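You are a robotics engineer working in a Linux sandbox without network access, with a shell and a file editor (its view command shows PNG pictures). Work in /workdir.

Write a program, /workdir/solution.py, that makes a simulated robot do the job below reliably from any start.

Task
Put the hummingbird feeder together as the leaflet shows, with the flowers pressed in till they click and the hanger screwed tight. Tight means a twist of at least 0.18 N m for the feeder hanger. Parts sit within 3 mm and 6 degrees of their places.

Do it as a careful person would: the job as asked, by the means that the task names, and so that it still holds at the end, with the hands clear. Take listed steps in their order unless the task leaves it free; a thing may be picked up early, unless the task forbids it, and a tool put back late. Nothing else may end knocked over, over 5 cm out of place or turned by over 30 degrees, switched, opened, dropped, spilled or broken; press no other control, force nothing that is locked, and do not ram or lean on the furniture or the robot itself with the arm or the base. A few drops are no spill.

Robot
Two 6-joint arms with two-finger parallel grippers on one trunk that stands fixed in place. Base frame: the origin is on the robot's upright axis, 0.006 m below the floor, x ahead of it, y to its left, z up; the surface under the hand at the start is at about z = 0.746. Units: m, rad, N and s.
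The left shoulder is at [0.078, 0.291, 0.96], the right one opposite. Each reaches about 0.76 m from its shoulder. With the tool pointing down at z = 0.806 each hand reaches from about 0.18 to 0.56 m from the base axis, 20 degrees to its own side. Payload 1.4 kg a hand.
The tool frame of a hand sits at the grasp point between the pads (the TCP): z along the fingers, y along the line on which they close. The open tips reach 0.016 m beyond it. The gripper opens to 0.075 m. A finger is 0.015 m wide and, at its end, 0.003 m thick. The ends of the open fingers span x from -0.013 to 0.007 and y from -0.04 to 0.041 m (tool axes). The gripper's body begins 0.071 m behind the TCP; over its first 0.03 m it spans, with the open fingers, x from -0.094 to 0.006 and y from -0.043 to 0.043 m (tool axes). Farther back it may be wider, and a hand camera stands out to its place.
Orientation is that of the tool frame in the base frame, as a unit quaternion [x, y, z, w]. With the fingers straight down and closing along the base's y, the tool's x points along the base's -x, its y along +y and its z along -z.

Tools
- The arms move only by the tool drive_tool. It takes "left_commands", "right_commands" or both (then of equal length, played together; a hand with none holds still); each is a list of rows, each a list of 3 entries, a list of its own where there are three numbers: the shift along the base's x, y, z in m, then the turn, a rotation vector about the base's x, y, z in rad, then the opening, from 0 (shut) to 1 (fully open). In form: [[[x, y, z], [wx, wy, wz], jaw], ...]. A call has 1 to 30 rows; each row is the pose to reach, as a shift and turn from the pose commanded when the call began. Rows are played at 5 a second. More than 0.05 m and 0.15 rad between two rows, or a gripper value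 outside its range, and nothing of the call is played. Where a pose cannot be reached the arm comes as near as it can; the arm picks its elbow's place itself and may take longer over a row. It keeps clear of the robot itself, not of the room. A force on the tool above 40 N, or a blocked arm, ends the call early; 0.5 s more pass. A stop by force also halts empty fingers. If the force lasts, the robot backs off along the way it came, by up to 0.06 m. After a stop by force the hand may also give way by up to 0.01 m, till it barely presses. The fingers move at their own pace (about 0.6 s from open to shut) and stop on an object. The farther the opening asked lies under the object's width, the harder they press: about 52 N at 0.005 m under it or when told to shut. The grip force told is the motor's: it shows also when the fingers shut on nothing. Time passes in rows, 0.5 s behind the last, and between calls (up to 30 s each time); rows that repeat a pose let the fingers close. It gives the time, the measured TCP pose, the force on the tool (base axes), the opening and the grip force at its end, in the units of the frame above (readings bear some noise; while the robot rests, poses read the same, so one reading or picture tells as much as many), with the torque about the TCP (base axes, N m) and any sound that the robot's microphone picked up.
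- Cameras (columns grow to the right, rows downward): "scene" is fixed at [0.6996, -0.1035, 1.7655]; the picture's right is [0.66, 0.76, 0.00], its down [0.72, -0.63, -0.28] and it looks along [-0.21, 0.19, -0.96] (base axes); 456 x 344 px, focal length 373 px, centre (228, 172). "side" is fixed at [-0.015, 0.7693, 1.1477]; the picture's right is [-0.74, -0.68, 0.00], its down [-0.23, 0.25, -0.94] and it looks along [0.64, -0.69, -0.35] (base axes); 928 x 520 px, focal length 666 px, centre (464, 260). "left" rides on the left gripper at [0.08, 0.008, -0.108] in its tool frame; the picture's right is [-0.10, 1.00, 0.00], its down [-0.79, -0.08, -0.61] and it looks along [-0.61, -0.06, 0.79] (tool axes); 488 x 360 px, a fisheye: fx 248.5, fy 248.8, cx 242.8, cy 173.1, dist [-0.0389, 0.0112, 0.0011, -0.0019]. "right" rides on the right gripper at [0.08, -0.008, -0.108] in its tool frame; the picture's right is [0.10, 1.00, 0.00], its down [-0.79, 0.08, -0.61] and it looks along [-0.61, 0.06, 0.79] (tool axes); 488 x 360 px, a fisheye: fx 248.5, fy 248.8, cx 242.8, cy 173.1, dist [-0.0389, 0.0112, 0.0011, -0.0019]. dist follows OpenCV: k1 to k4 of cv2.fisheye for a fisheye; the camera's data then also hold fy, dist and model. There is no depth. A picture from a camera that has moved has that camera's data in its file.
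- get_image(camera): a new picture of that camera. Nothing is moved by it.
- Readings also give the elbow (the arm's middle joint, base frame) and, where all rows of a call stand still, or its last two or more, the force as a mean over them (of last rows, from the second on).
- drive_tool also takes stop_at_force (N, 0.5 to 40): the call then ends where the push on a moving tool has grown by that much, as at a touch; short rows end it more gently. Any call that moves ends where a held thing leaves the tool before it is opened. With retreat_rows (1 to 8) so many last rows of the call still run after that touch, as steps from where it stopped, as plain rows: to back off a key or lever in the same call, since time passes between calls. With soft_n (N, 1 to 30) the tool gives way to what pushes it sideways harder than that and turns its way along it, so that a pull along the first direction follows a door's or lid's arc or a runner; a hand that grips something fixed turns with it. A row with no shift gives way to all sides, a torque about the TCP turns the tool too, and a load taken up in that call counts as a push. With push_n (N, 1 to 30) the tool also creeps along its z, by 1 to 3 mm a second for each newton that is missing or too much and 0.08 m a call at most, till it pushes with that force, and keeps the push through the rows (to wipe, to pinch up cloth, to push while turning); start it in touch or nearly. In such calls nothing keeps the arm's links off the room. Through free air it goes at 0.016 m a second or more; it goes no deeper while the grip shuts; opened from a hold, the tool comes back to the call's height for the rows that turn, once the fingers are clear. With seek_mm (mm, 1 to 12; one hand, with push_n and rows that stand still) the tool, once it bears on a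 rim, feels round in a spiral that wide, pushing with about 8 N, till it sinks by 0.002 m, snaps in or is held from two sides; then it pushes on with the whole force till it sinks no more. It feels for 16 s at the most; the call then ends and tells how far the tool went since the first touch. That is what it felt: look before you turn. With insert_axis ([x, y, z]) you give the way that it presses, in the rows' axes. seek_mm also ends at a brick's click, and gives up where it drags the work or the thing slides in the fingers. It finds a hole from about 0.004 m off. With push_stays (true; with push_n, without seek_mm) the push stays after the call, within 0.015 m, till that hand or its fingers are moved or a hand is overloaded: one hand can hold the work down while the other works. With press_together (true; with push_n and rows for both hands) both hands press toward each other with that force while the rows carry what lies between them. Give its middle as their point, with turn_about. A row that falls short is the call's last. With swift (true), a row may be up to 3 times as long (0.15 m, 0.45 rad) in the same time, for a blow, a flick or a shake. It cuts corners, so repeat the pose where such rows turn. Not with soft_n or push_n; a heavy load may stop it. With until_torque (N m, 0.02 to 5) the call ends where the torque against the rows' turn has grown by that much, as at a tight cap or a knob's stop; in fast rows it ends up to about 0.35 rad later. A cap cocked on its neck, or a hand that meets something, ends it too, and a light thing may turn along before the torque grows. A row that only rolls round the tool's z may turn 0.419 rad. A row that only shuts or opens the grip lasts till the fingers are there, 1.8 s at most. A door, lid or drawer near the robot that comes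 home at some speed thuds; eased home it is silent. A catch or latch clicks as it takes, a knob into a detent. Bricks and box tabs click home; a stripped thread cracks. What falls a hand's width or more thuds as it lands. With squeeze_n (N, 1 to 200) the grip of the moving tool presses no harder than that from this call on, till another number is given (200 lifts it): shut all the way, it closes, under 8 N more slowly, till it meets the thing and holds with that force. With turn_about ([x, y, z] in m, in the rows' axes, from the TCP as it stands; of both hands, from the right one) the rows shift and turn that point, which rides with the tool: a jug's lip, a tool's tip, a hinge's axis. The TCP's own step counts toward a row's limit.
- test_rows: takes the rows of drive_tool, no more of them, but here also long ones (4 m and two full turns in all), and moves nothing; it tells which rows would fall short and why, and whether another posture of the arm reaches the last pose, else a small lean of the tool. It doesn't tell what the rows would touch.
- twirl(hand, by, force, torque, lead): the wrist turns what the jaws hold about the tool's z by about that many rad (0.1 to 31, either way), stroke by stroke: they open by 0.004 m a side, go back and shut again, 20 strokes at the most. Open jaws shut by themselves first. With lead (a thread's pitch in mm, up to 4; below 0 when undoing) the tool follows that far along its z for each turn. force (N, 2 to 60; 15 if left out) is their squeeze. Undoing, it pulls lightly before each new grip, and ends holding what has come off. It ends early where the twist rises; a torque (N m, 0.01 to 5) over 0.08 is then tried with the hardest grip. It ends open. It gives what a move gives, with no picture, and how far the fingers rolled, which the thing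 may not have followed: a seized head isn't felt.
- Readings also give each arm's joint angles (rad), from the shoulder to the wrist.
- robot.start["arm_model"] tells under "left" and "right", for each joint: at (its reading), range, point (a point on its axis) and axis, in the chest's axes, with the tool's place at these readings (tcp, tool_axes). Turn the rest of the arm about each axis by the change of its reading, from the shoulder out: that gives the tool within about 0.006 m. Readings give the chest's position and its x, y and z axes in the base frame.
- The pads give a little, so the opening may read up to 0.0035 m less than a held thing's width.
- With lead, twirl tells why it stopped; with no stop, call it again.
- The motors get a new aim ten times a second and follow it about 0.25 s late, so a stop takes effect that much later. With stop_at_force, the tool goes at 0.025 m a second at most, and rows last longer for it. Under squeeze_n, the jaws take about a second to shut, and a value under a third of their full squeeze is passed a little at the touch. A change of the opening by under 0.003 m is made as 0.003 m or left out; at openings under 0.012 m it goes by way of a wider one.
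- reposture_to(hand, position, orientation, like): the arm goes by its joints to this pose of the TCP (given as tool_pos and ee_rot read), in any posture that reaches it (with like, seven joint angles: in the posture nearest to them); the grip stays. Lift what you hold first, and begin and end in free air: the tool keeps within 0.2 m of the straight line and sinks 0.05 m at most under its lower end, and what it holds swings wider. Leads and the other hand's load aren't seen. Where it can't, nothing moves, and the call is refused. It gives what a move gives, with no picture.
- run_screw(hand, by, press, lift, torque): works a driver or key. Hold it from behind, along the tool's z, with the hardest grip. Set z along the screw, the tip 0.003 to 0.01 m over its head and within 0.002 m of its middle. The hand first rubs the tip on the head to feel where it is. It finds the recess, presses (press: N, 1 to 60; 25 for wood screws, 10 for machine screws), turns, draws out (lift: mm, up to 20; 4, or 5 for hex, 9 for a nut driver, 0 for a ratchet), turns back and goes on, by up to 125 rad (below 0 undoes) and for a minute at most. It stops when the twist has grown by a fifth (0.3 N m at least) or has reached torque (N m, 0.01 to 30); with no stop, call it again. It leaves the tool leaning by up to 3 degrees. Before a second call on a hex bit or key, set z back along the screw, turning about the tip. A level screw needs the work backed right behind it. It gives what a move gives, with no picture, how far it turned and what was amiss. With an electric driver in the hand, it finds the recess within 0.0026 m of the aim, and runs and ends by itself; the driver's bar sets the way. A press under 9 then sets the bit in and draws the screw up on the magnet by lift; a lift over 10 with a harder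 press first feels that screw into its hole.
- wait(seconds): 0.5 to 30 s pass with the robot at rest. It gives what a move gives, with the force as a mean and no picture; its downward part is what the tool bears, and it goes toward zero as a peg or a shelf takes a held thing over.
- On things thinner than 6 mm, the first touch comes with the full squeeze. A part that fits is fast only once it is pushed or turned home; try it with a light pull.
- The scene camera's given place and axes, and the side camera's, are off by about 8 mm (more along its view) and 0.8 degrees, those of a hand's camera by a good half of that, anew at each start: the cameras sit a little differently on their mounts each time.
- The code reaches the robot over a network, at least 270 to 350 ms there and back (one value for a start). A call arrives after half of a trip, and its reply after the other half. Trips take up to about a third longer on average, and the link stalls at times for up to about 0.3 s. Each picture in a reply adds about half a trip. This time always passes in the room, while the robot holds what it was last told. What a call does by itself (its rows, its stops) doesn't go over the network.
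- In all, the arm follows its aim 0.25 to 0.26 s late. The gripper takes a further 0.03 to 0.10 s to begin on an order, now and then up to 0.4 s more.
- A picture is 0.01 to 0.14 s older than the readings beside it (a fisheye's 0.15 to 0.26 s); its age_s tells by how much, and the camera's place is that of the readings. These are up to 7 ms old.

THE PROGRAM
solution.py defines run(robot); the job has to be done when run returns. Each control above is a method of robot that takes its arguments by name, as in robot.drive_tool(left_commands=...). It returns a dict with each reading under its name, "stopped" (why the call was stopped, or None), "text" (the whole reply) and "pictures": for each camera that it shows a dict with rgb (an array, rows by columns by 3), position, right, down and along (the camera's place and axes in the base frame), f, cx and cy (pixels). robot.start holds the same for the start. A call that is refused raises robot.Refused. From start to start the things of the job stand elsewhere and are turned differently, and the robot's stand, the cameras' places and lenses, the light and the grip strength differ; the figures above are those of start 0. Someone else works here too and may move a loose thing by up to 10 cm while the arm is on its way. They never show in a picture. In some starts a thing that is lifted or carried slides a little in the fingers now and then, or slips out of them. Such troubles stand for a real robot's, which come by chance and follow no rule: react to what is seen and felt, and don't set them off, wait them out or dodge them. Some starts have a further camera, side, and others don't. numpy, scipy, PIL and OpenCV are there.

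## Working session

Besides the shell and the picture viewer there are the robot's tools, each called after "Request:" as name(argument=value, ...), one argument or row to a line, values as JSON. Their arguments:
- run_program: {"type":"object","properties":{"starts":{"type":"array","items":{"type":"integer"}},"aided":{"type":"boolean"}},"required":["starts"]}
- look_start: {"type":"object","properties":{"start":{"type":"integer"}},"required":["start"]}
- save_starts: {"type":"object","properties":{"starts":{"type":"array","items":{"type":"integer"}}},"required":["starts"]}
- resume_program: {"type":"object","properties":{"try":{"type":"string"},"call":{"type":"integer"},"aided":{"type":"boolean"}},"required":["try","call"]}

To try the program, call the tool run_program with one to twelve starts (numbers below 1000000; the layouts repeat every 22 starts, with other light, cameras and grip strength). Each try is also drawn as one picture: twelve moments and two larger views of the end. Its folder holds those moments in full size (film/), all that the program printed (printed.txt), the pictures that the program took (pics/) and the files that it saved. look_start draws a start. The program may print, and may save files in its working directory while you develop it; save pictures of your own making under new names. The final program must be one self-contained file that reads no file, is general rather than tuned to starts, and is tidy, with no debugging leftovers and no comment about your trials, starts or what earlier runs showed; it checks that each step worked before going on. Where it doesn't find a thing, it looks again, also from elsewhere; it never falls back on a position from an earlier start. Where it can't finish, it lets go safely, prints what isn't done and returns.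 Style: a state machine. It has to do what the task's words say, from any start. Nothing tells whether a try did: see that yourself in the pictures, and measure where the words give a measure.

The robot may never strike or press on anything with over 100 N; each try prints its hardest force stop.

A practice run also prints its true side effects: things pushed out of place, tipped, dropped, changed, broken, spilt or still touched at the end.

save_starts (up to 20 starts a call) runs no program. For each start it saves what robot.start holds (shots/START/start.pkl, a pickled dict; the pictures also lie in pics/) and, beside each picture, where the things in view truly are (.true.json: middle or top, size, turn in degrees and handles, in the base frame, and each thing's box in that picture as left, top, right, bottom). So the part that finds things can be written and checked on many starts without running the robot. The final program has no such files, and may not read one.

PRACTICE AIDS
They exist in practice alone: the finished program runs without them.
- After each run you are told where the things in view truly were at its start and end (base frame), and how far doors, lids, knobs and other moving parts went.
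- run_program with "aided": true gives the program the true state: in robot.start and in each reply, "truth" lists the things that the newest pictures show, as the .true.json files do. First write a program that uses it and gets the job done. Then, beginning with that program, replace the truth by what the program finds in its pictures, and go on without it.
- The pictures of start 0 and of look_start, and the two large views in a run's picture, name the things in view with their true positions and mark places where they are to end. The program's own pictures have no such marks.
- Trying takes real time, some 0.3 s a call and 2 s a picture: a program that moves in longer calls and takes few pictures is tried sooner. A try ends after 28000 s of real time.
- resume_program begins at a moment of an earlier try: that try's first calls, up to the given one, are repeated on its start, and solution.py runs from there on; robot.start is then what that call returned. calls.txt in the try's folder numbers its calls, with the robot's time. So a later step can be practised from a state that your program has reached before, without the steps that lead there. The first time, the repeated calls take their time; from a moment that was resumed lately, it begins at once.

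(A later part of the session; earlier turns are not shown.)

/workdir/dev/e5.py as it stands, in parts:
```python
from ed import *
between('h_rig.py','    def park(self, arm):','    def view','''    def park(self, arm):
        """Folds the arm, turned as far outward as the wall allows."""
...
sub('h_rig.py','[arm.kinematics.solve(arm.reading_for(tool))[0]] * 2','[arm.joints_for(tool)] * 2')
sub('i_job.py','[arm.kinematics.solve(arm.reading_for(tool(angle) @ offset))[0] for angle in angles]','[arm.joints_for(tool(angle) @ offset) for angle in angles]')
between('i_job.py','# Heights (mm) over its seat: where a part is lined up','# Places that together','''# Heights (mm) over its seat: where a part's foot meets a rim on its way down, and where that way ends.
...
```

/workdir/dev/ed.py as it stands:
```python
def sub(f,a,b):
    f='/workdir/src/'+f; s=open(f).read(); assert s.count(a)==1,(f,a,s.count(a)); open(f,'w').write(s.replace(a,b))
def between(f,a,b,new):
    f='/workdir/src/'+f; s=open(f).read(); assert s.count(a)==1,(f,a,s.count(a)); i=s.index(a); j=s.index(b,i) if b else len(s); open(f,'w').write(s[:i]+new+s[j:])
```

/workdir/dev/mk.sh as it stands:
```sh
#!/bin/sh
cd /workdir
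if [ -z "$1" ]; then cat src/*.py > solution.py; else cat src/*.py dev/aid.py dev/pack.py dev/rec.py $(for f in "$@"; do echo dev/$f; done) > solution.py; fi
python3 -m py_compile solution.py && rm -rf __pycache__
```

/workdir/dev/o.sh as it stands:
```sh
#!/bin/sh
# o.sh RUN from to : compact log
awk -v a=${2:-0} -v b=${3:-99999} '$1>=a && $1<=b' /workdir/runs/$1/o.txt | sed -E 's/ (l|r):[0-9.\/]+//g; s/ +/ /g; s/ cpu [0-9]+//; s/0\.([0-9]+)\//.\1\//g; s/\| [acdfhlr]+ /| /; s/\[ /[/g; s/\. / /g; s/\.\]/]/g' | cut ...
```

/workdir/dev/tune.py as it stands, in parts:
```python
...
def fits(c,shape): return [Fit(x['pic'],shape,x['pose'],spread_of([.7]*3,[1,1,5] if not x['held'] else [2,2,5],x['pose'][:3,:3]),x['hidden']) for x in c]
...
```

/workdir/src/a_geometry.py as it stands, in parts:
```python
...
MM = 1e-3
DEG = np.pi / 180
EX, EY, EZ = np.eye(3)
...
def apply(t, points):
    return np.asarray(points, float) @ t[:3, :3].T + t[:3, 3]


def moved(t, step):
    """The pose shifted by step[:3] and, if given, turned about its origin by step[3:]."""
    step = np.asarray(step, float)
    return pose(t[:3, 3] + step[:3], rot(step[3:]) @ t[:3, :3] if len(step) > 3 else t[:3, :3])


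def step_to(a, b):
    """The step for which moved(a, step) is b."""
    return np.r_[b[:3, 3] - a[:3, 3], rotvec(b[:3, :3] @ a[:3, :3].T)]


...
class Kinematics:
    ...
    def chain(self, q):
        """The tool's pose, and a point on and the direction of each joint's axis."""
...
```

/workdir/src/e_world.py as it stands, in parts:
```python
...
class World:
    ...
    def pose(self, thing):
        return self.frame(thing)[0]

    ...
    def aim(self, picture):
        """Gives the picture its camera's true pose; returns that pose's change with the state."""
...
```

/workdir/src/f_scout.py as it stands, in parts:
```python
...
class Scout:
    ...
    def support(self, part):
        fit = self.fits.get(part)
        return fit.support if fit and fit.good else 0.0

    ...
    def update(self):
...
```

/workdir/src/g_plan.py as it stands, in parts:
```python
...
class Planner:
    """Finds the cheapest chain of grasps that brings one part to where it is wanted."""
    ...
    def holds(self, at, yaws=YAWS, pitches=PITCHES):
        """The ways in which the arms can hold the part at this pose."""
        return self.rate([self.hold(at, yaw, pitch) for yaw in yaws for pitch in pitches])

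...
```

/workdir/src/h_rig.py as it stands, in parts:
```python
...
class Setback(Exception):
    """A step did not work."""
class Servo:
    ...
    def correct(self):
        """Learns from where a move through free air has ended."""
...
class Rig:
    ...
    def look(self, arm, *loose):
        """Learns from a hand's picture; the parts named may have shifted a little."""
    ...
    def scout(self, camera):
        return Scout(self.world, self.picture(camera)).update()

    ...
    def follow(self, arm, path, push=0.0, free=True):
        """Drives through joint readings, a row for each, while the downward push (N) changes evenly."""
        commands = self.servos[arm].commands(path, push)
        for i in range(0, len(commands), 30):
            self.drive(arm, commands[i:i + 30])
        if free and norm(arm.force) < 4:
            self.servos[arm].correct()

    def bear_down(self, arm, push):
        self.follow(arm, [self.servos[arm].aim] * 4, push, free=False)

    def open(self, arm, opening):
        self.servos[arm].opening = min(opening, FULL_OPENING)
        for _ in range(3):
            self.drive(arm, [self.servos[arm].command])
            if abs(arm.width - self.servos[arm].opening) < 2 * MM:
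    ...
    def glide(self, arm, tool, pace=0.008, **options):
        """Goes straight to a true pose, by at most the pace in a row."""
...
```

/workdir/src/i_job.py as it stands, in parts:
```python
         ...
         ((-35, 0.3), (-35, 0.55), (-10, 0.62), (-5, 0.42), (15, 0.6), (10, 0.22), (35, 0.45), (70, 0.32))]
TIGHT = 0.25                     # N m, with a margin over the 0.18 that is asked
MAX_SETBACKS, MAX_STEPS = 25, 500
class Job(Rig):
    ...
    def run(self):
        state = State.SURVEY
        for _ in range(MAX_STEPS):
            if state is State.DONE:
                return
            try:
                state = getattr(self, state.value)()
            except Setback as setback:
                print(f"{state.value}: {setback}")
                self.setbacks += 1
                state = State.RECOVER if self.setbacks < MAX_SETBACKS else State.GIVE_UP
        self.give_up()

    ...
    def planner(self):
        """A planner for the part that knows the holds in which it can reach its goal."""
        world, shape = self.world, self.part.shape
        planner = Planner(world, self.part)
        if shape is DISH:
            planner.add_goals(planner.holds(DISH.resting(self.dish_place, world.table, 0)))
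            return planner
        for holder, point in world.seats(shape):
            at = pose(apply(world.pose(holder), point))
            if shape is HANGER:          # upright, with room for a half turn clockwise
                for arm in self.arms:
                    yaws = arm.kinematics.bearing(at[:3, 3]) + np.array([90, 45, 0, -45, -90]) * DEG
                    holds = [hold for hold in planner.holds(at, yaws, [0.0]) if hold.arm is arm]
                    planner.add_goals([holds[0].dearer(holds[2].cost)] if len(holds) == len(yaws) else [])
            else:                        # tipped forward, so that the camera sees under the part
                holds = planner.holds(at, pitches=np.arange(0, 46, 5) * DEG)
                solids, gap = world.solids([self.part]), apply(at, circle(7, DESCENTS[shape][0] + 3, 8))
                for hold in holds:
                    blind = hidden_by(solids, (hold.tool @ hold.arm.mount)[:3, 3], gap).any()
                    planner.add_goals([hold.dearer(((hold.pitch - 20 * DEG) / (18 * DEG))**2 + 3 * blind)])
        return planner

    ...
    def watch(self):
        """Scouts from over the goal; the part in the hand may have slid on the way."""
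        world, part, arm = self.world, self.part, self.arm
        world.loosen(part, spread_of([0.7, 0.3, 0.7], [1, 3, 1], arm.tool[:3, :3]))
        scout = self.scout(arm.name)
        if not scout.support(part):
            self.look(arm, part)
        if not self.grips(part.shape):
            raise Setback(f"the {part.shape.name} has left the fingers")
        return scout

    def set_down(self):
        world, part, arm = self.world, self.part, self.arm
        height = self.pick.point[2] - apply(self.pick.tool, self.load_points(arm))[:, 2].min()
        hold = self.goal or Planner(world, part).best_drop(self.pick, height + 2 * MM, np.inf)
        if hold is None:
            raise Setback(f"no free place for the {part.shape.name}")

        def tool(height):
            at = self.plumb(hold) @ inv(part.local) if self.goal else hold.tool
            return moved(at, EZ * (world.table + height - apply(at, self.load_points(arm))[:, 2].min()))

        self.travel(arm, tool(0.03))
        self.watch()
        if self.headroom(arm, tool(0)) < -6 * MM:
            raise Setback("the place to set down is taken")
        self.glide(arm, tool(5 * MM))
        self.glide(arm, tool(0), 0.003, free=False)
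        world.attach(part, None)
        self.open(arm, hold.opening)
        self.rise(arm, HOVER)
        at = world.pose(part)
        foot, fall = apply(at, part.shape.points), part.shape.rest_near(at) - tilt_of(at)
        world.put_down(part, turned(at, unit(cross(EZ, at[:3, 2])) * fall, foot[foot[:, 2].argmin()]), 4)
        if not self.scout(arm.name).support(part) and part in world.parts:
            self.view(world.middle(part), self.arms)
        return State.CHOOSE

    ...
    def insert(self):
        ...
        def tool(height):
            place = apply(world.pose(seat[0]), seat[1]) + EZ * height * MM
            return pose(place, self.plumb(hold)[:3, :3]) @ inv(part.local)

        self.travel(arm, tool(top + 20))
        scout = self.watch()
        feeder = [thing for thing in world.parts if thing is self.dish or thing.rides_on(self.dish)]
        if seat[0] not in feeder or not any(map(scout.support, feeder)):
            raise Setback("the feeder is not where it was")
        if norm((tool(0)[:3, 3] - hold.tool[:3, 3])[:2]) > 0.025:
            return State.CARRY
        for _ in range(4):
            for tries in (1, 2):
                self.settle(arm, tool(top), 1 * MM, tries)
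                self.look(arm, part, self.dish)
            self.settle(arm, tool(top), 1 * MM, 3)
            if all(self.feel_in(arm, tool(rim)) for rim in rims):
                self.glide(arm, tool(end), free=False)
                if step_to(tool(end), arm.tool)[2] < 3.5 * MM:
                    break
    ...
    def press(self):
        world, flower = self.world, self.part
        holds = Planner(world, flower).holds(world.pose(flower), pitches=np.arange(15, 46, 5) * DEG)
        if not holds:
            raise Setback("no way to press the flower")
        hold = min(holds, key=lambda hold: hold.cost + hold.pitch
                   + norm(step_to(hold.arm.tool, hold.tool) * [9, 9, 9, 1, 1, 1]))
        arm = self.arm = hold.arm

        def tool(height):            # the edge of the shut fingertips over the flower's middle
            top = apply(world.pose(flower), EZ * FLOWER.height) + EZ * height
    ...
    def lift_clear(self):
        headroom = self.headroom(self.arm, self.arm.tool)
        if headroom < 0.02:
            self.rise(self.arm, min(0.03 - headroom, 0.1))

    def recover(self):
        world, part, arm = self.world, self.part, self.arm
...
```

```bash
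cd /workdir/dev; ./o.sh 022_start6 505 625 | cut -c1-150
```

```text
507 scout right l81 r81 H78 | miss [494 -271 772] t0 e[6 0 1] T0
507 == CHOOSE hanger t 1013
508 scout scene l83 r88 d95 c98 a91 | miss [494 -271 772] t0 e[6 0 1] T0
508 == APPROACH hanger t 1013
510 scout right l77 r71 H83 | miss [494 -271 772] t0 e[6 0 1] T0
510 pick hanger r [494 -271 746] y0 p0 t-0 r0 g20 c0.2
510 == GRASP hanger t 1017
512 look l77 r71 H82 | [494 -271 772] t0 e[6 0 1] T0
515 look l82 r73 H82 | [494 -271 772] t0 e[6 0 1] T0
517 shut [26.7] 57.2
519 look l78 r72 H16! | [493 -271 800] t0 e[5 1 25] T1
519 == CARRY hanger t 1033
519 goal r [300 -135 816] y125 p0 t0 r0 g20 c0.9 INSERT
519 == INSERT hanger t 1033
521 scout right d86 r64! c94 a68 H19! f92 f85 f90 f85 | miss [301 -134 878] t1 e[5 -1 25] T2
522 look d86 r59! c93 a70 H20! f92 f89 f86 f86 | [301 -134 878] t1 e[5 -1 25] T2
523 BUMP dev [1.1 1.1 17.5] F [-2 1 16] M -0.02
524 look d86 r64 c94 a71 H21! f93 f90 f87 f88 | [300 -133 875] t1 e[4 -1 23] T2
525 BUMP dev [1.2 1.2 17.8] F [-2 0 13] M -0.03
526 BUMP dev [0.9 1.5 17.8] F [-1 -0 15] M -0.02
527 look d87 r64 c96 a73 H21! f95 f89 f89 f79 | [300 -133 875] t1 e[4 -1 23] T2
528 BUMP dev [1.2 1.4 17.9] F [-3 1 15] M -0.02
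529 BUMP dev [1.0 1.7 17.8] F [-2 1 16] M -0.01
530 BUMP dev [0.9 1.7 17.8] F [-3 -0 12] M -0.03
531 push 0 dev [1.0 1.6 26.9] F [-4 2 22] M 0.0
532 push 2 dev [1.3 1.8 24.4] F [-3 -0 19] M 0.01
533 push 2 dev [2.2 1.9 24.0] F [-4 -0 20] M -0.01
534 push 2 dev [3.0 2.3 24.1] F [-3 1 19] M -0.01
535 push 2 dev [3.7 2.9 23.9] F [-3 0 20] M -0.03
536 push 2 dev [4.4 3.6 24.5] F [-3 1 20] M -0.03
537 push 2 dev [5.4 3.9 24.4] F [-4 0 21] M 0.03
538 BUMP dev [0.1 -0.2 14.2] F [-3 0 10] M 0.03
539 BUMP dev [3.3 0.2 17.2] F [-1 0 13] M -0.02
540 look d89 r65 c95 a74 H23! f94 f91 f85 f86 | [302 -133 875] t3 e[2 -0 23] T3
541 BUMP dev [2.3 0.7 17.6] F [-2 1 15] M 0.0
542 BUMP dev [2.4 0.7 17.5] F [-2 -0 14] M -0.01
543 look d90 r67 c95 a71 H22! f89 f94 f89 f85 | [302 -134 875] t3 e[2 -1 23] T3
544 BUMP dev [3.4 0.7 17.8] F [-3 -0 14] M -0.01
545 BUMP dev [3.3 0.7 17.7] F [-2 -0 12] M -0.08
546 BUMP dev [3.3 0.7 17.6] F [-2 -0 12] M 0.01
547 push 0 dev [3.5 0.5 26.8] F [-4 0 21] M -0.01
548 push 2 dev [3.4 1.9 24.5] F [-2 -1 19] M 0.08
549 push 2 dev [5.9 0.9 24.3] F [-2 -0 19] M 0.03
550 push 2 dev [7.6 0.6 24.5] F [-2 1 20] M -0.03
551 push 2 dev [8.4 1.7 24.3] F [-1 -1 17] M 0.04
552 push 2 dev [10.2 2.0 24.3] F [-1 -0 19] M -0.02
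553 push 2 dev [11.4 2.2 24.4] F [-2 -0 18] M 0.03
554 BUMP dev [1.4 -1.7 14.2] F [-3 -1 11] M -0.04
555 BUMP dev [5.7 -0.4 17.0] F [-2 -1 13] M 0.01
556 look d89 r68 c97 a73 H26! f93 f94 f92 f72 | [305 -134 875] t3 e[2 -1 22] T3
557 BUMP dev [4.7 -0.1 17.6] F [-3 0 13] M 0.02
558 BUMP dev [4.6 -0.1 17.4] F [-1 -1 13] M -0.04
559 look d91 r67 c95 a72 H23! f94 f89 f90 f85 | [306 -134 875] t2 e[3 -1 23] T2
560 BUMP dev [4.7 0.4 17.8] F [-1 0 12] M 0.02
561 BUMP dev [4.9 0.2 17.7] F [-3 0 16] M 0.01
562 BUMP dev [4.9 0.2 17.6] F [-1 -1 15] M -0.04
563 push 0 dev [5.0 0.3 26.9] F [-3 1 22] M -0.03
564 push 2 dev [6.8 -0.6 24.4] F [-2 -0 20] M 0.02
565 push 2 dev [8.1 0.3 24.5] F [-2 0 18] M 0.04
566 push 2 dev [10.4 0.7 24.6] F [-1 0 18] M -0.02
567 push 2 dev [11.7 1.4 24.6] F [-1 -1 18] M 0.01
568 push 2 dev [13.8 1.6 24.6] F [-2 0 20] M 0.0
569 push 2 dev [14.8 2.7 24.8] F [-1 0 20] M -0.02
570 BUMP dev [0.6 -1.4 14.2] F [-3 -1 8] M 0.01
571 BUMP dev [6.9 -1.0 17.2] F [-2 -0 12] M -0.04
572 look d90 r65 c97 a71 H28! f89 f93 f91 f90 | [308 -134 875] t3 e[3 -1 22] T3
573 BUMP dev [5.8 -0.4 17.5] F [-2 1 16] M -0.01
574 BUMP dev [5.7 -0.5 17.5] F [-1 -1 14] M -0.04
575 look d91 r66 c97 a71 H30! f92 f91 f88 f87 | [308 -134 875] t3 e[3 -1 23] T2
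576 BUMP dev [5.6 -0.4 17.7] F [-2 -0 12] M -0.01
577 BUMP dev [5.8 0.2 17.7] F [-2 -1 11] M -0.02
578 BUMP dev [5.8 0.2 17.7] F [-1 -1 11] M -0.02
579 push 0 dev [6.1 0.0 26.7] F [-2 0 22] M -0.03
580 push 2 dev [7.4 0.6 24.3] F [-2 -1 19] M 0.05
581 push 2 dev [9.8 0.0 24.1] F [-1 1 20] M 0.0
582 push 2 dev [12.1 -0.2 24.2] F [-1 -1 20] M 0.0
583 push 2 dev [12.7 1.1 24.3] F [-0 -1 18] M -0.01
584 push 2 dev [15.0 0.9 24.7] F [0 1 17] M 0.02
585 push 2 dev [16.2 2.1 24.2] F [-0 -1 18] M 0.0
586 BUMP dev [1.1 -1.5 14.2] F [-2 0 10] M 0.01
586 !! SETBACK insert the hanger does not go in
586 == RECOVER hanger t 1161
587 push 0 dev [1.0 -1.2 14.2] F [-2 -0 9] M 0.0
588 scout scene l82 r89 d95 c98 a95 | miss [306 -134 876] t7 e[1 -1 23] T6
588 == SET_DOWN hanger t 1163
590 scout right d84 r80 c82 H27! f69 f72 | miss [470 -288 802] t0 e[5 1 24] T3
591 look d84 r76 c77 H25! f69 f69 | [470 -288 802] t0 e[5 1 24] T3
592 BUMP dev [1.1 0.0 16.5] F [0 1 10] M 0.0
593 push 0 dev [0.8 -0.1 21.0] F [0 1 10] M -0.04
596 adopt? hanger 0.82 [471 -288 771] 0
596 scout right d85 r81 c75 H82 a82 f74 f74 | miss [471 -288 772] t0 e[6 -0 1] T0
596 == CHOOSE hanger t 1178
597 scout scene l83 r89 d94 c98 a94 | miss [471 -288 772] t0 e[6 -0 1] T0
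597 == APPROACH hanger t 1178
599 scout right d85 r72 c75 H84 f73 f82 | miss [471 -288 772] t0 e[6 -0 1] T0
599 pick hanger r [471 -288 746] y30 p0 t-0 r0 g20 c0.2
599 == GRASP hanger t 1183
601 look d82 r69 H82 | [471 -288 772] t0 e[6 -0 1] T0
603 look d82 r67 H83 | [471 -288 772] t0 e[6 -0 1] T0
605 shut [26.9] 57.4
607 look d81 r69 H73 f69 f74 | [471 -289 799] t1 e[6 -0 1] T0
607 == CARRY hanger t 1197
607 goal r [304 -135 816] y124 p0 t0 r0 g20 c0.9 INSERT
607 == INSERT hanger t 1197
609 scout right d87 r70 c95 a73 H62 f91 f89 f91 | miss [303 -135 878] t1 e[4 -0 1] T1
611 look d89 r72 c96 a79 H66 f89 f93 f88 | [304 -133 856] t0 e[5 -1 0] T1
614 look d87 r68 c95 a79 H63 f93 f92 f87 | [303 -134 855] t0 e[5 -1 0] T0
618 push 0 dev [0.5 0.6 2.6] F [0 -1 -0] M -0.03
619 push 2 dev [-0.7 0.2 1.3] F [-1 0 -1] M 0.02
620 push 2 dev [-3.1 -0.4 -1.8] F [1 0 -1] M -0.01
621 push 0 dev [-1.0 -0.6 0.3] F [-0 -0 -0] M -0.02
621 == SCREW hanger t 1221
622 push 9 dev [-2.7 -0.2 -1.8] F [-1 -0 6] M 0.02
623 push 9 dev [-2.9 -0.5 -3.2] F [-1 -0 4] M -0.02
624 push 9 dev [-2.1 -0.7 -2.8] F [0 -0 5] M 0.0
625 push 9 dev [-2.4 -0.5 -2.5] F [-1 -1 4] M 0.02
```

```bash
cd /workdir/dev; grep -h -A3 "== INSERT" ../runs/01[89]_start*/o.txt ../runs/022_start*/o.txt | grep "scout" | grep -oE " [CFAH][0-9]+!?" | sort | uniq -c | awk '{printf "%s:%s ",$2,$1}'; echo; grep -h -B1 "== CARRY" ../runs/01[89]_start*/o.txt ../runs/022_start*/o.txt | grep " look" | grep -oE " [DCFAH][0-9]+!?" | sort | uniq -c | awk '{printf "%s:%s ",$2,$1}'; echo; grep -h BUMP ../runs/01[89]_start*/o.txt ../runs/022_start{20,3,7,10,18,21,14}/o.txt | head -20; grep -h -A6 "== SET_DOWN" ../runs/01[89]_start*/o.txt ../runs/022_start*/o.txt | grep "push 0" | awk '{printf "%s %s | ", $7,$11}'
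```

```text
A14!:1 A60:2 A63:1 A65:2 A67:1 A70:1 A71:2 A72:2 A73:1 A76:3 A78:1 A79:1 A84:1 C38!:1 C60:1 C73:1 C73!:1 C74:1 C75:1 C76:3 C77:2 C78:1 C79:2 C82:1 C83:1 C84:1 C86:2 C87:1 F50:1 F51:1 F54:2 F56:1 F57:1 F62:2 F63:1 F65:6 F66:2 F67:3 F68:4 F69:2 F70:5 F71:5 F72:5 F73:6 F74:4 F75:6 F76:11 F77:7 F78:6 F79:4 F80:3 F81:3 F82:3 F83:2 F84:1 F85:2 F86:2 H19!:1 H46!:1 H50:2 H53:2 H55:2 H56:1 H59:2 H60:1 H61:1 H62:5 H64:2 
A55:1 A58:2 A59:3 A60:2 A64:1 A68:1 A70:1 A71:1 A74:1 A76:1 A77:3 A79:1 A80:2 A81:1 C64:1 C74:2 C75:2 C76:2 C77:1 C78:1 C79:4 C80:2 C81:2 C82:1 C83:2 C87:1 D60:2 D66:1 D67:2 D68:1 D70:2 D71:1 D73:2 D75:1 D76:1 D79:1 D80:1 F37!:1 F45!:1 F51:1 F53:1 F57:1 F58:5 F59:1 F60:1 F62:2 F63:2 F64:1 F65:1 F66:2 F68:2 F70:6 F71:6 F72:4 F73:9 F74:5 F75:6 F76:7 F77:14 F78:9 F79:12 F80:9 F81:8 F82:14 F83:7 F84:2 F85:5 F86:2 F87:1 F88:3 H16!:1 H40!:1 H42!:1 H43!:1 H53:1 H56:1 H57:1 H60:2 H62:3 H64:1 H65:1 H66:1 H68:2 H69:3 H70:2 H71:4 H72:3 H73:4 H74:3 H75:1 H76:1 H78:3 H80:2 H82:1 H85:2 
519 BUMP dev [20.5 -1.4 16.1] F [-2 0 6] M 0.01 pop
480 BUMP dev [13.5 -4.8 17.3] F [-3 -0 10] M 0.02
537 BUMP dev [7.8 2.5 11.3] F [-2 -1 7] M 0.02
538 BUMP dev [7.8 2.5 11.4] F [-1 -1 5] M 0.02
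560 BUMP dev [1.1 1.0 9.5] F [-3 -2 8] M 0.04
562 BUMP dev [0.6 1.9 9.1] F [-1 -2 7] M -0.01
563 BUMP dev [0.8 1.3 9.1] F [-2 -1 5] M 0.09
564 BUMP dev [0.8 1.3 9.1] F [-3 -0 4] M 0.08
1.1] 1] | 0.6] 1] | 0.7] -0] | 0.5] -1] | 2.3] 1] | 0.5] 0] | -0.4] 1] | -0.1] 1] | 0.1] 2] | 0.7] -0] | 1.0] 1] | -1.4] 0] | 0.8] -1] | 0.6] 1] | 0.9] 1] | -0.6] 0] | 1.0] 0] | 2.4] 0] | 0.6] 2] | 0.8] 0] | -0.2] -1] | 0.5] 2] | 1.6] 1] | 0.1] -0] | -2.3] -1] | 20.8] 10] | 1.1] -1] | 0.3] 0] | 1.0] -0] | 0.8] 0] | -0.0] 1] | 0.1] -0] | -0.1] 0] | 0.3] 2] | 1.5] -0] | -0.1] 0] | 0.7] 0] | -0.1] 1] | -0.5] 1] | 0.6] -1] | 1.0] -1] | 0.4] 1] | 0.4] -0] | -0.6] -0] | 0.8] 1] | 0.7] -0] | 1.0] 1] | 22.0] 10] | 21.7] 6] | 0.2] 0] | 0.0] 0] | 1.3] -0] | 0.2] 1] | 0.1] 2] | 0.2] 0] | 0.3] 0] | 0.8] -0] | -0.2] -0] | -1.8] -0] | 0.1] -0] | 0.6] 0] | 3.1] 0] | 1.2] 1] | 0.9] 0] | -1.3] 0] | -0.2] -0] | 0.8] 0] | 0.2] 0] | 1.1] -0] | 1.2] 1] | 0.0] 0] | 0.6] 2] | -0.8] 2] | -0.0] -1] | 3.4] 1] | 0.4] 0] | 0.5] -1] | 0.8] 1] | 0.7] 1] | -0.2] 0] | -0.1] 0] | -0.0] 0] | 0.1] 0] | 0.3] 1] | 0.2] -1] | 1.4] 2] | 0.3] 0] | 1.2] 2] | 0.9] 0] | 0.9] 1] | 0.9] 0] | 1.0] 0] | 0.2] 0] | -0.2] -0] | 1.0] 0] | 0.6] 1] | 0.2] 0] | -0.3] 1] | 21.0] 10] | -0.0] -1] | 1.1] 1] | 
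```

```bash
cd /workdir/dev; for f in ../runs/01[89]_start*/o.txt ../runs/022_start*/o.txt; do grep -A6 "== SET_DOWN" $f | grep -B5 -A1 -E "push 0 dev \[[-0-9. ]+ 2[0-9]\.[0-9]\]" | sed "s|^|$(basename $(dirname $f)) |" | cut -c1-170; grep -A3 "== INSERT" $f | grep -A1 -E "A14|C38" | sed "s|^|$(basename $(dirname $f)) |"| cut -c1-170; done
```

```text
019_start13 516 == SET_DOWN flower cpu 113 t 991
019_start13 518 removed flower [344 210 761]
019_start13 518 removed flower [388 387 766]
019_start13 518 scout left l95 d0! F50 | miss f [420 290 778] t3 e[9 4 1] T2
019_start13 519 BUMP dev [20.5 -1.4 16.1] F [-2 0 6] M 0.01 pop
019_start13 520 push 0 dev [24.0 -1.1 20.8] F [-3 -0 10] M -0.01 pop
019_start13 523 adopt? flower 0.63 [578 342 746] 73
019_start4 --
019_start4 477 == SET_DOWN flower cpu 97 t 923
019_start4 479 adopt? flower 0.57 [579 185 750] 72
019_start4 479 scout left l61 r74 F69 f57 | miss  [460 159 784] t2 e[4 -3 2] T5
019_start4 480 BUMP dev [13.5 -4.8 17.3] F [-3 -0 10] M 0.02
019_start4 481 push 0 dev [14.6 -5.4 22.0] F [-2 -0 10] M 0.0
019_start4 484 adopt? flower 0.62 [602 55 753] 180
019_start4 484 scout left l64 r70 F76 f44! f64 | miss  [480 161 777] t1 e[4 -5 2] T0
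019_start4 --
019_start4 497 == SET_DOWN flower cpu 109 t 965
019_start4 499 adopt? flower 0.69 [427 -147 760] 119
019_start4 499 scout left r60 F63 f68 | miss  [340 -87 781] t1 e[3 -5 1] T4
019_start4 501 push 0 dev [10.9 -11.8 21.7] F [-1 1 6] M 0.06
019_start4 504 adopt? flower 0.59 [364 -244 750] 75
022_start10 379 scout right l76 d78 r83 c95 A14! f87 f85 f90 f88 f56 h71 | miss  [318 132 845] t1 e[1 3 8] T2
022_start10 380 look l76 d78 r85 c95 A75 f90 f86 f86 f86 f49 h72 | [317 131 840] t2 e[0 2 3] T2
022_start18 57 scout left l81 C38! d86 a73 f73 | miss  [309 -98 851] t0 e[-1 3 7] T1
022_start18 58 look l78 C77 d86 a72 f74 | [310 -98 844] t1 e[-0 3 0] T1
022_start6 --
022_start6 588 == SET_DOWN hanger cpu 186 t 1163
022_start6 590 scout right d84 r80 c82 H27! f69 f72 | miss  [470 -288 802] t0 e[5 1 24] T3
022_start6 591 look d84 r76 c77 H25! f69 f69 | [470 -288 802] t0 e[5 1 24] T3
022_start6 592 BUMP dev [1.1 0.0 16.5] F [0 1 10] M 0.0
022_start6 593 push 0 dev [0.8 -0.1 21.0] F [0 1 10] M -0.04
022_start6 596 adopt? hanger 0.82 [471 -288 771] 0
```

```bash
cd /workdir/dev; cat > e1.py <<'E'
from ed import *
sub('i_job.py',"at = pose(apply(world.pose(holder), point))\n","at = pose(apply(world.pose(holder), point) + EZ * PROUD)\n")
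sub('i_job.py',"holds = Planner(world, flower).holds(world.pose(flower), pitches=np.arange(15, 46, 5) * DEG)","holds = Planner(world, flower).holds(moved(world.pose(flower), EZ * PROUD), pitches=np.arange(15, 46, 5) * DEG)")
sub('i_job.py',"TIGHT = 0.25 ","PROUD = 3.5 * MM                 # a flower or the hanger stands so high over its seat before it is driven home\nTIGHT = 0.25 ")
sub('i_job.py',"""            except Setback as setback:
                print(f"{state.value}: {setback}")""","""            except Exception as setback:         # an unforeseen fault is met like any other setback
                print(f"{state.value}: {setback}")""")
sub('i_job.py',"""        if not scout.support(part):
            self.look(arm, part)
        if not self.grips""","""        if not scout.support(part):
            scout.fits.update(self.look(arm, part))
        if not self.grips""")
sub('i_job.py',"""        self.glide(arm, tool(5 * MM))
        self.glide(arm, tool(0), 0.003, free=False)
""","""        for gap in (17 * MM, 6 * MM, 0):
            self.glide(arm, tool(gap), 0.004, free=False)
            if self.held_up(arm) > 5 * MM:
                break
""")
sub('i_job.py',"""            raise Setback("the feeder is not where it was")
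""","""            raise Setback("the feeder is not where it was")
        if scout.fits[part].support < 0.35 and len(part.failures) < 4:
            raise Setback(f"the {part.shape.name} has slid in the fingers")
""")
sub('i_job.py',"""        headroom = self.headroom(self.arm, self.arm.tool)
        if headroom < 0.02:
""","""        headroom = self.headroom(self.arm, self.arm.tool)
        if self.held_up(self.arm):
            headroom = min(headroom, 0)
        if headroom < 0.02:
""")
sub('h_rig.py',"""            self.servos[arm].correct()

""","""            self.servos[arm].correct()
        if free and self.held_up(arm) > 8 * MM:
            raise Setback(f"the {arm.name} hand has come down on something")

    def held_up(self, arm):
        \"\"\"How far something beneath the hand keeps it above its aim.\"\"\"
        return (arm.force[2] > 3) * step_to(arm.kinematics.chain(self.servos[arm].aim)[0], arm.reading)[2]

""")
E
python3 e1.py; sed -i 's/if self.held_up(self.arm):/if self.held_up(self.arm) > 3 * MM:/' ../src/i_job.py; cat aid.py rec.py res.py; grep -h -B0 "push 0" ../runs/022_start*/o.txt | awk '{print $11}' | sort | uniq -c | sort -k1nr | head -12
```

```text
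KIND={'feeder dish':DISH,'feeder cover':COVER,'feeder flower':FLOWER,'ant guard':GUARD,'feeder hanger':HANGER}
def true_pose(t):
    R=rot(EZ*t['yaw']*DEG)@rot(EX*t['tilt']*DEG)
    return pose(np.array(t['centre'])-R@KIND[t['name']].middle,R)
def draw(pic,items,S=3):
    im=cv2.resize(np.clip(pic.rgb,0,255).astype(np.uint8),None,fx=S,fy=S,interpolation=cv2.INTER_CUBIC)
    for px,col in items:
        for u in px: cv2.circle(im,tuple(int(v) for v in np.round(((u+0.5)*S-0.5)*16)),12,col,-1,cv2.LINE_AA,4)
    return im
import pickle, time, traceback, sys
np.set_printoptions(precision=2, suppress=True, linewidth=170)
class Recorder:
    def __init__(s, robot):
        s.r=robot; s.start=robot.start; s.Refused=robot.Refused; s.log=[('start',{},robot.start)]; s.last=robot.start; s.truth=[t for t in robot.start.get('truth',[]) if t['name'] in KIND]
    def __getattr__(s, name):
        def f(**k):
            try: r=getattr(s.r,name)(**k)
            except s.Refused as e:
                s.log.append((name,k,str(e))); raise
            s.log.append((name,k,r))
            if name!='get_image': s.last=r
            if r.get('truth'): s.truth=[t for t in r['truth'] if t['name'] in KIND]
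            return r
        return f
OUT=None; REC=None
def say(*a):
    print(len(REC.log)-1,*a,file=OUT or sys.stdout,flush=True)
def recorded(main):
    def run(robot):
        global OUT,REC
        REC=Recorder(robot); live=getattr(robot,'replay',None) is not True
        if live: OUT=open('o.txt','w')
        try: main(REC)
        except Exception:
            say(traceback.format_exc()); print(traceback.format_exc()[-200:])
        finally:
            if live: pickle.dump(REC.log,open('log.pkl','wb')); pickle.dump(SNAPS,open('snaps.pkl','wb')); OUT.close()
    return run
def extra(r):
    known=('t','text','pictures','truth','chest position','chest axes')
    return {k:v for k,v in r.items() if k not in known and not k.startswith(('left_','right_')) and 'allow' not in k and v is not None}
def restored(robot,run,n):
    """a live Job with the world of that run's picture n"""
    D='/workdir/runs/'+run; S=pickle.load(open(D+'/snaps.pkl','rb')); L=pickle.load(open(D+'/log.pkl','rb')); s=S[n]
    robot.start=L[0][2]; robot.log[0]=L[0]; J=Job(robot); W=J.world; k=len(s['used'])
    for h,a in W.arms.items():
        cmd=a.reading.copy()
        for name,kw,p in L[1:n]:
            if name=='drive_tool':
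                robot.last=p; a.read(p)
                if h+'_commands' in kw:
                    row=kw[h+'_commands'][-1]; cmd=a.reading.copy() if p['stopped'] else moved(cmd,np.r_[row[0],row[1]]); J.servos[a].opening=row[2]*FULL_OPENING
        J.servos[a].restart(); J.servos[a].command=cmd
    C=np.zeros((k,k)); C[np.triu_indices(k)]=s['cov']; C=C+np.triu(C,1).T; W.covariance=np.zeros((s['n'],)*2); W.covariance[np.ix_(s['used'],s['used'])]=C
    W.table=s['table']
    for k,v in s['stands'].items(): W.stands[k][0][:]=v
    for h,a in s['arms'].items():
        for k,v in a.items(): setattr(W.arms[h],k,v.copy() if v.ndim else float(v))
    W.parts=[Part(None,None,None) for _ in s['parts']]
    for p,d in zip(W.parts,s['parts']):
        vars(p).update(d); p.shape={q.name:q for q in COUNTS}[d['shape']]; h=d['holder']; p.holder=None if h is None else W.arms[h] if isinstance(h,str) else W.parts[h]
        p.index=next(q for q in W.slots if q[0]==p.index[0])
        if isinstance(p.holder,Arm): J.part=p; J.arm=p.holder
    return J
def drive_job(J,state,stop=lambda J,state:False):
    for _ in range(MAX_STEPS):
        if state is State.DONE or stop(J,state): return
        try: state=getattr(J,state.value)()
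        except Setback as e:
            print(state.value,e); J.setbacks+=1; state=State.RECOVER if J.setbacks<8 else State.GIVE_UP
    295 
    104 0]
     74 1]
     61 -0]
     55 -1]
     45 2]
     23 3]
      9 -2]
      5 4]
      3 22]
      2 -3]
      2 6]
```

```bash
cd /workdir/dev; python3 - <<'E'
from ed import *
sub('h_rig.py',"        if free and self.held_up(arm) > 8 * MM:","        elif free and self.held_up(arm) > 8 * MM:")
E
./mk.sh trace.py; df -h /workdir | tail -1; du -sh ../runs; ls ../runs/022_start6
```

```text
/dev/vda        252G  7.1G   75G   9% /
5.4G	../runs
calls.txt
film
film.png
log.pkl
o.txt
pics
printed.txt
snaps.pkl
solution.py
```

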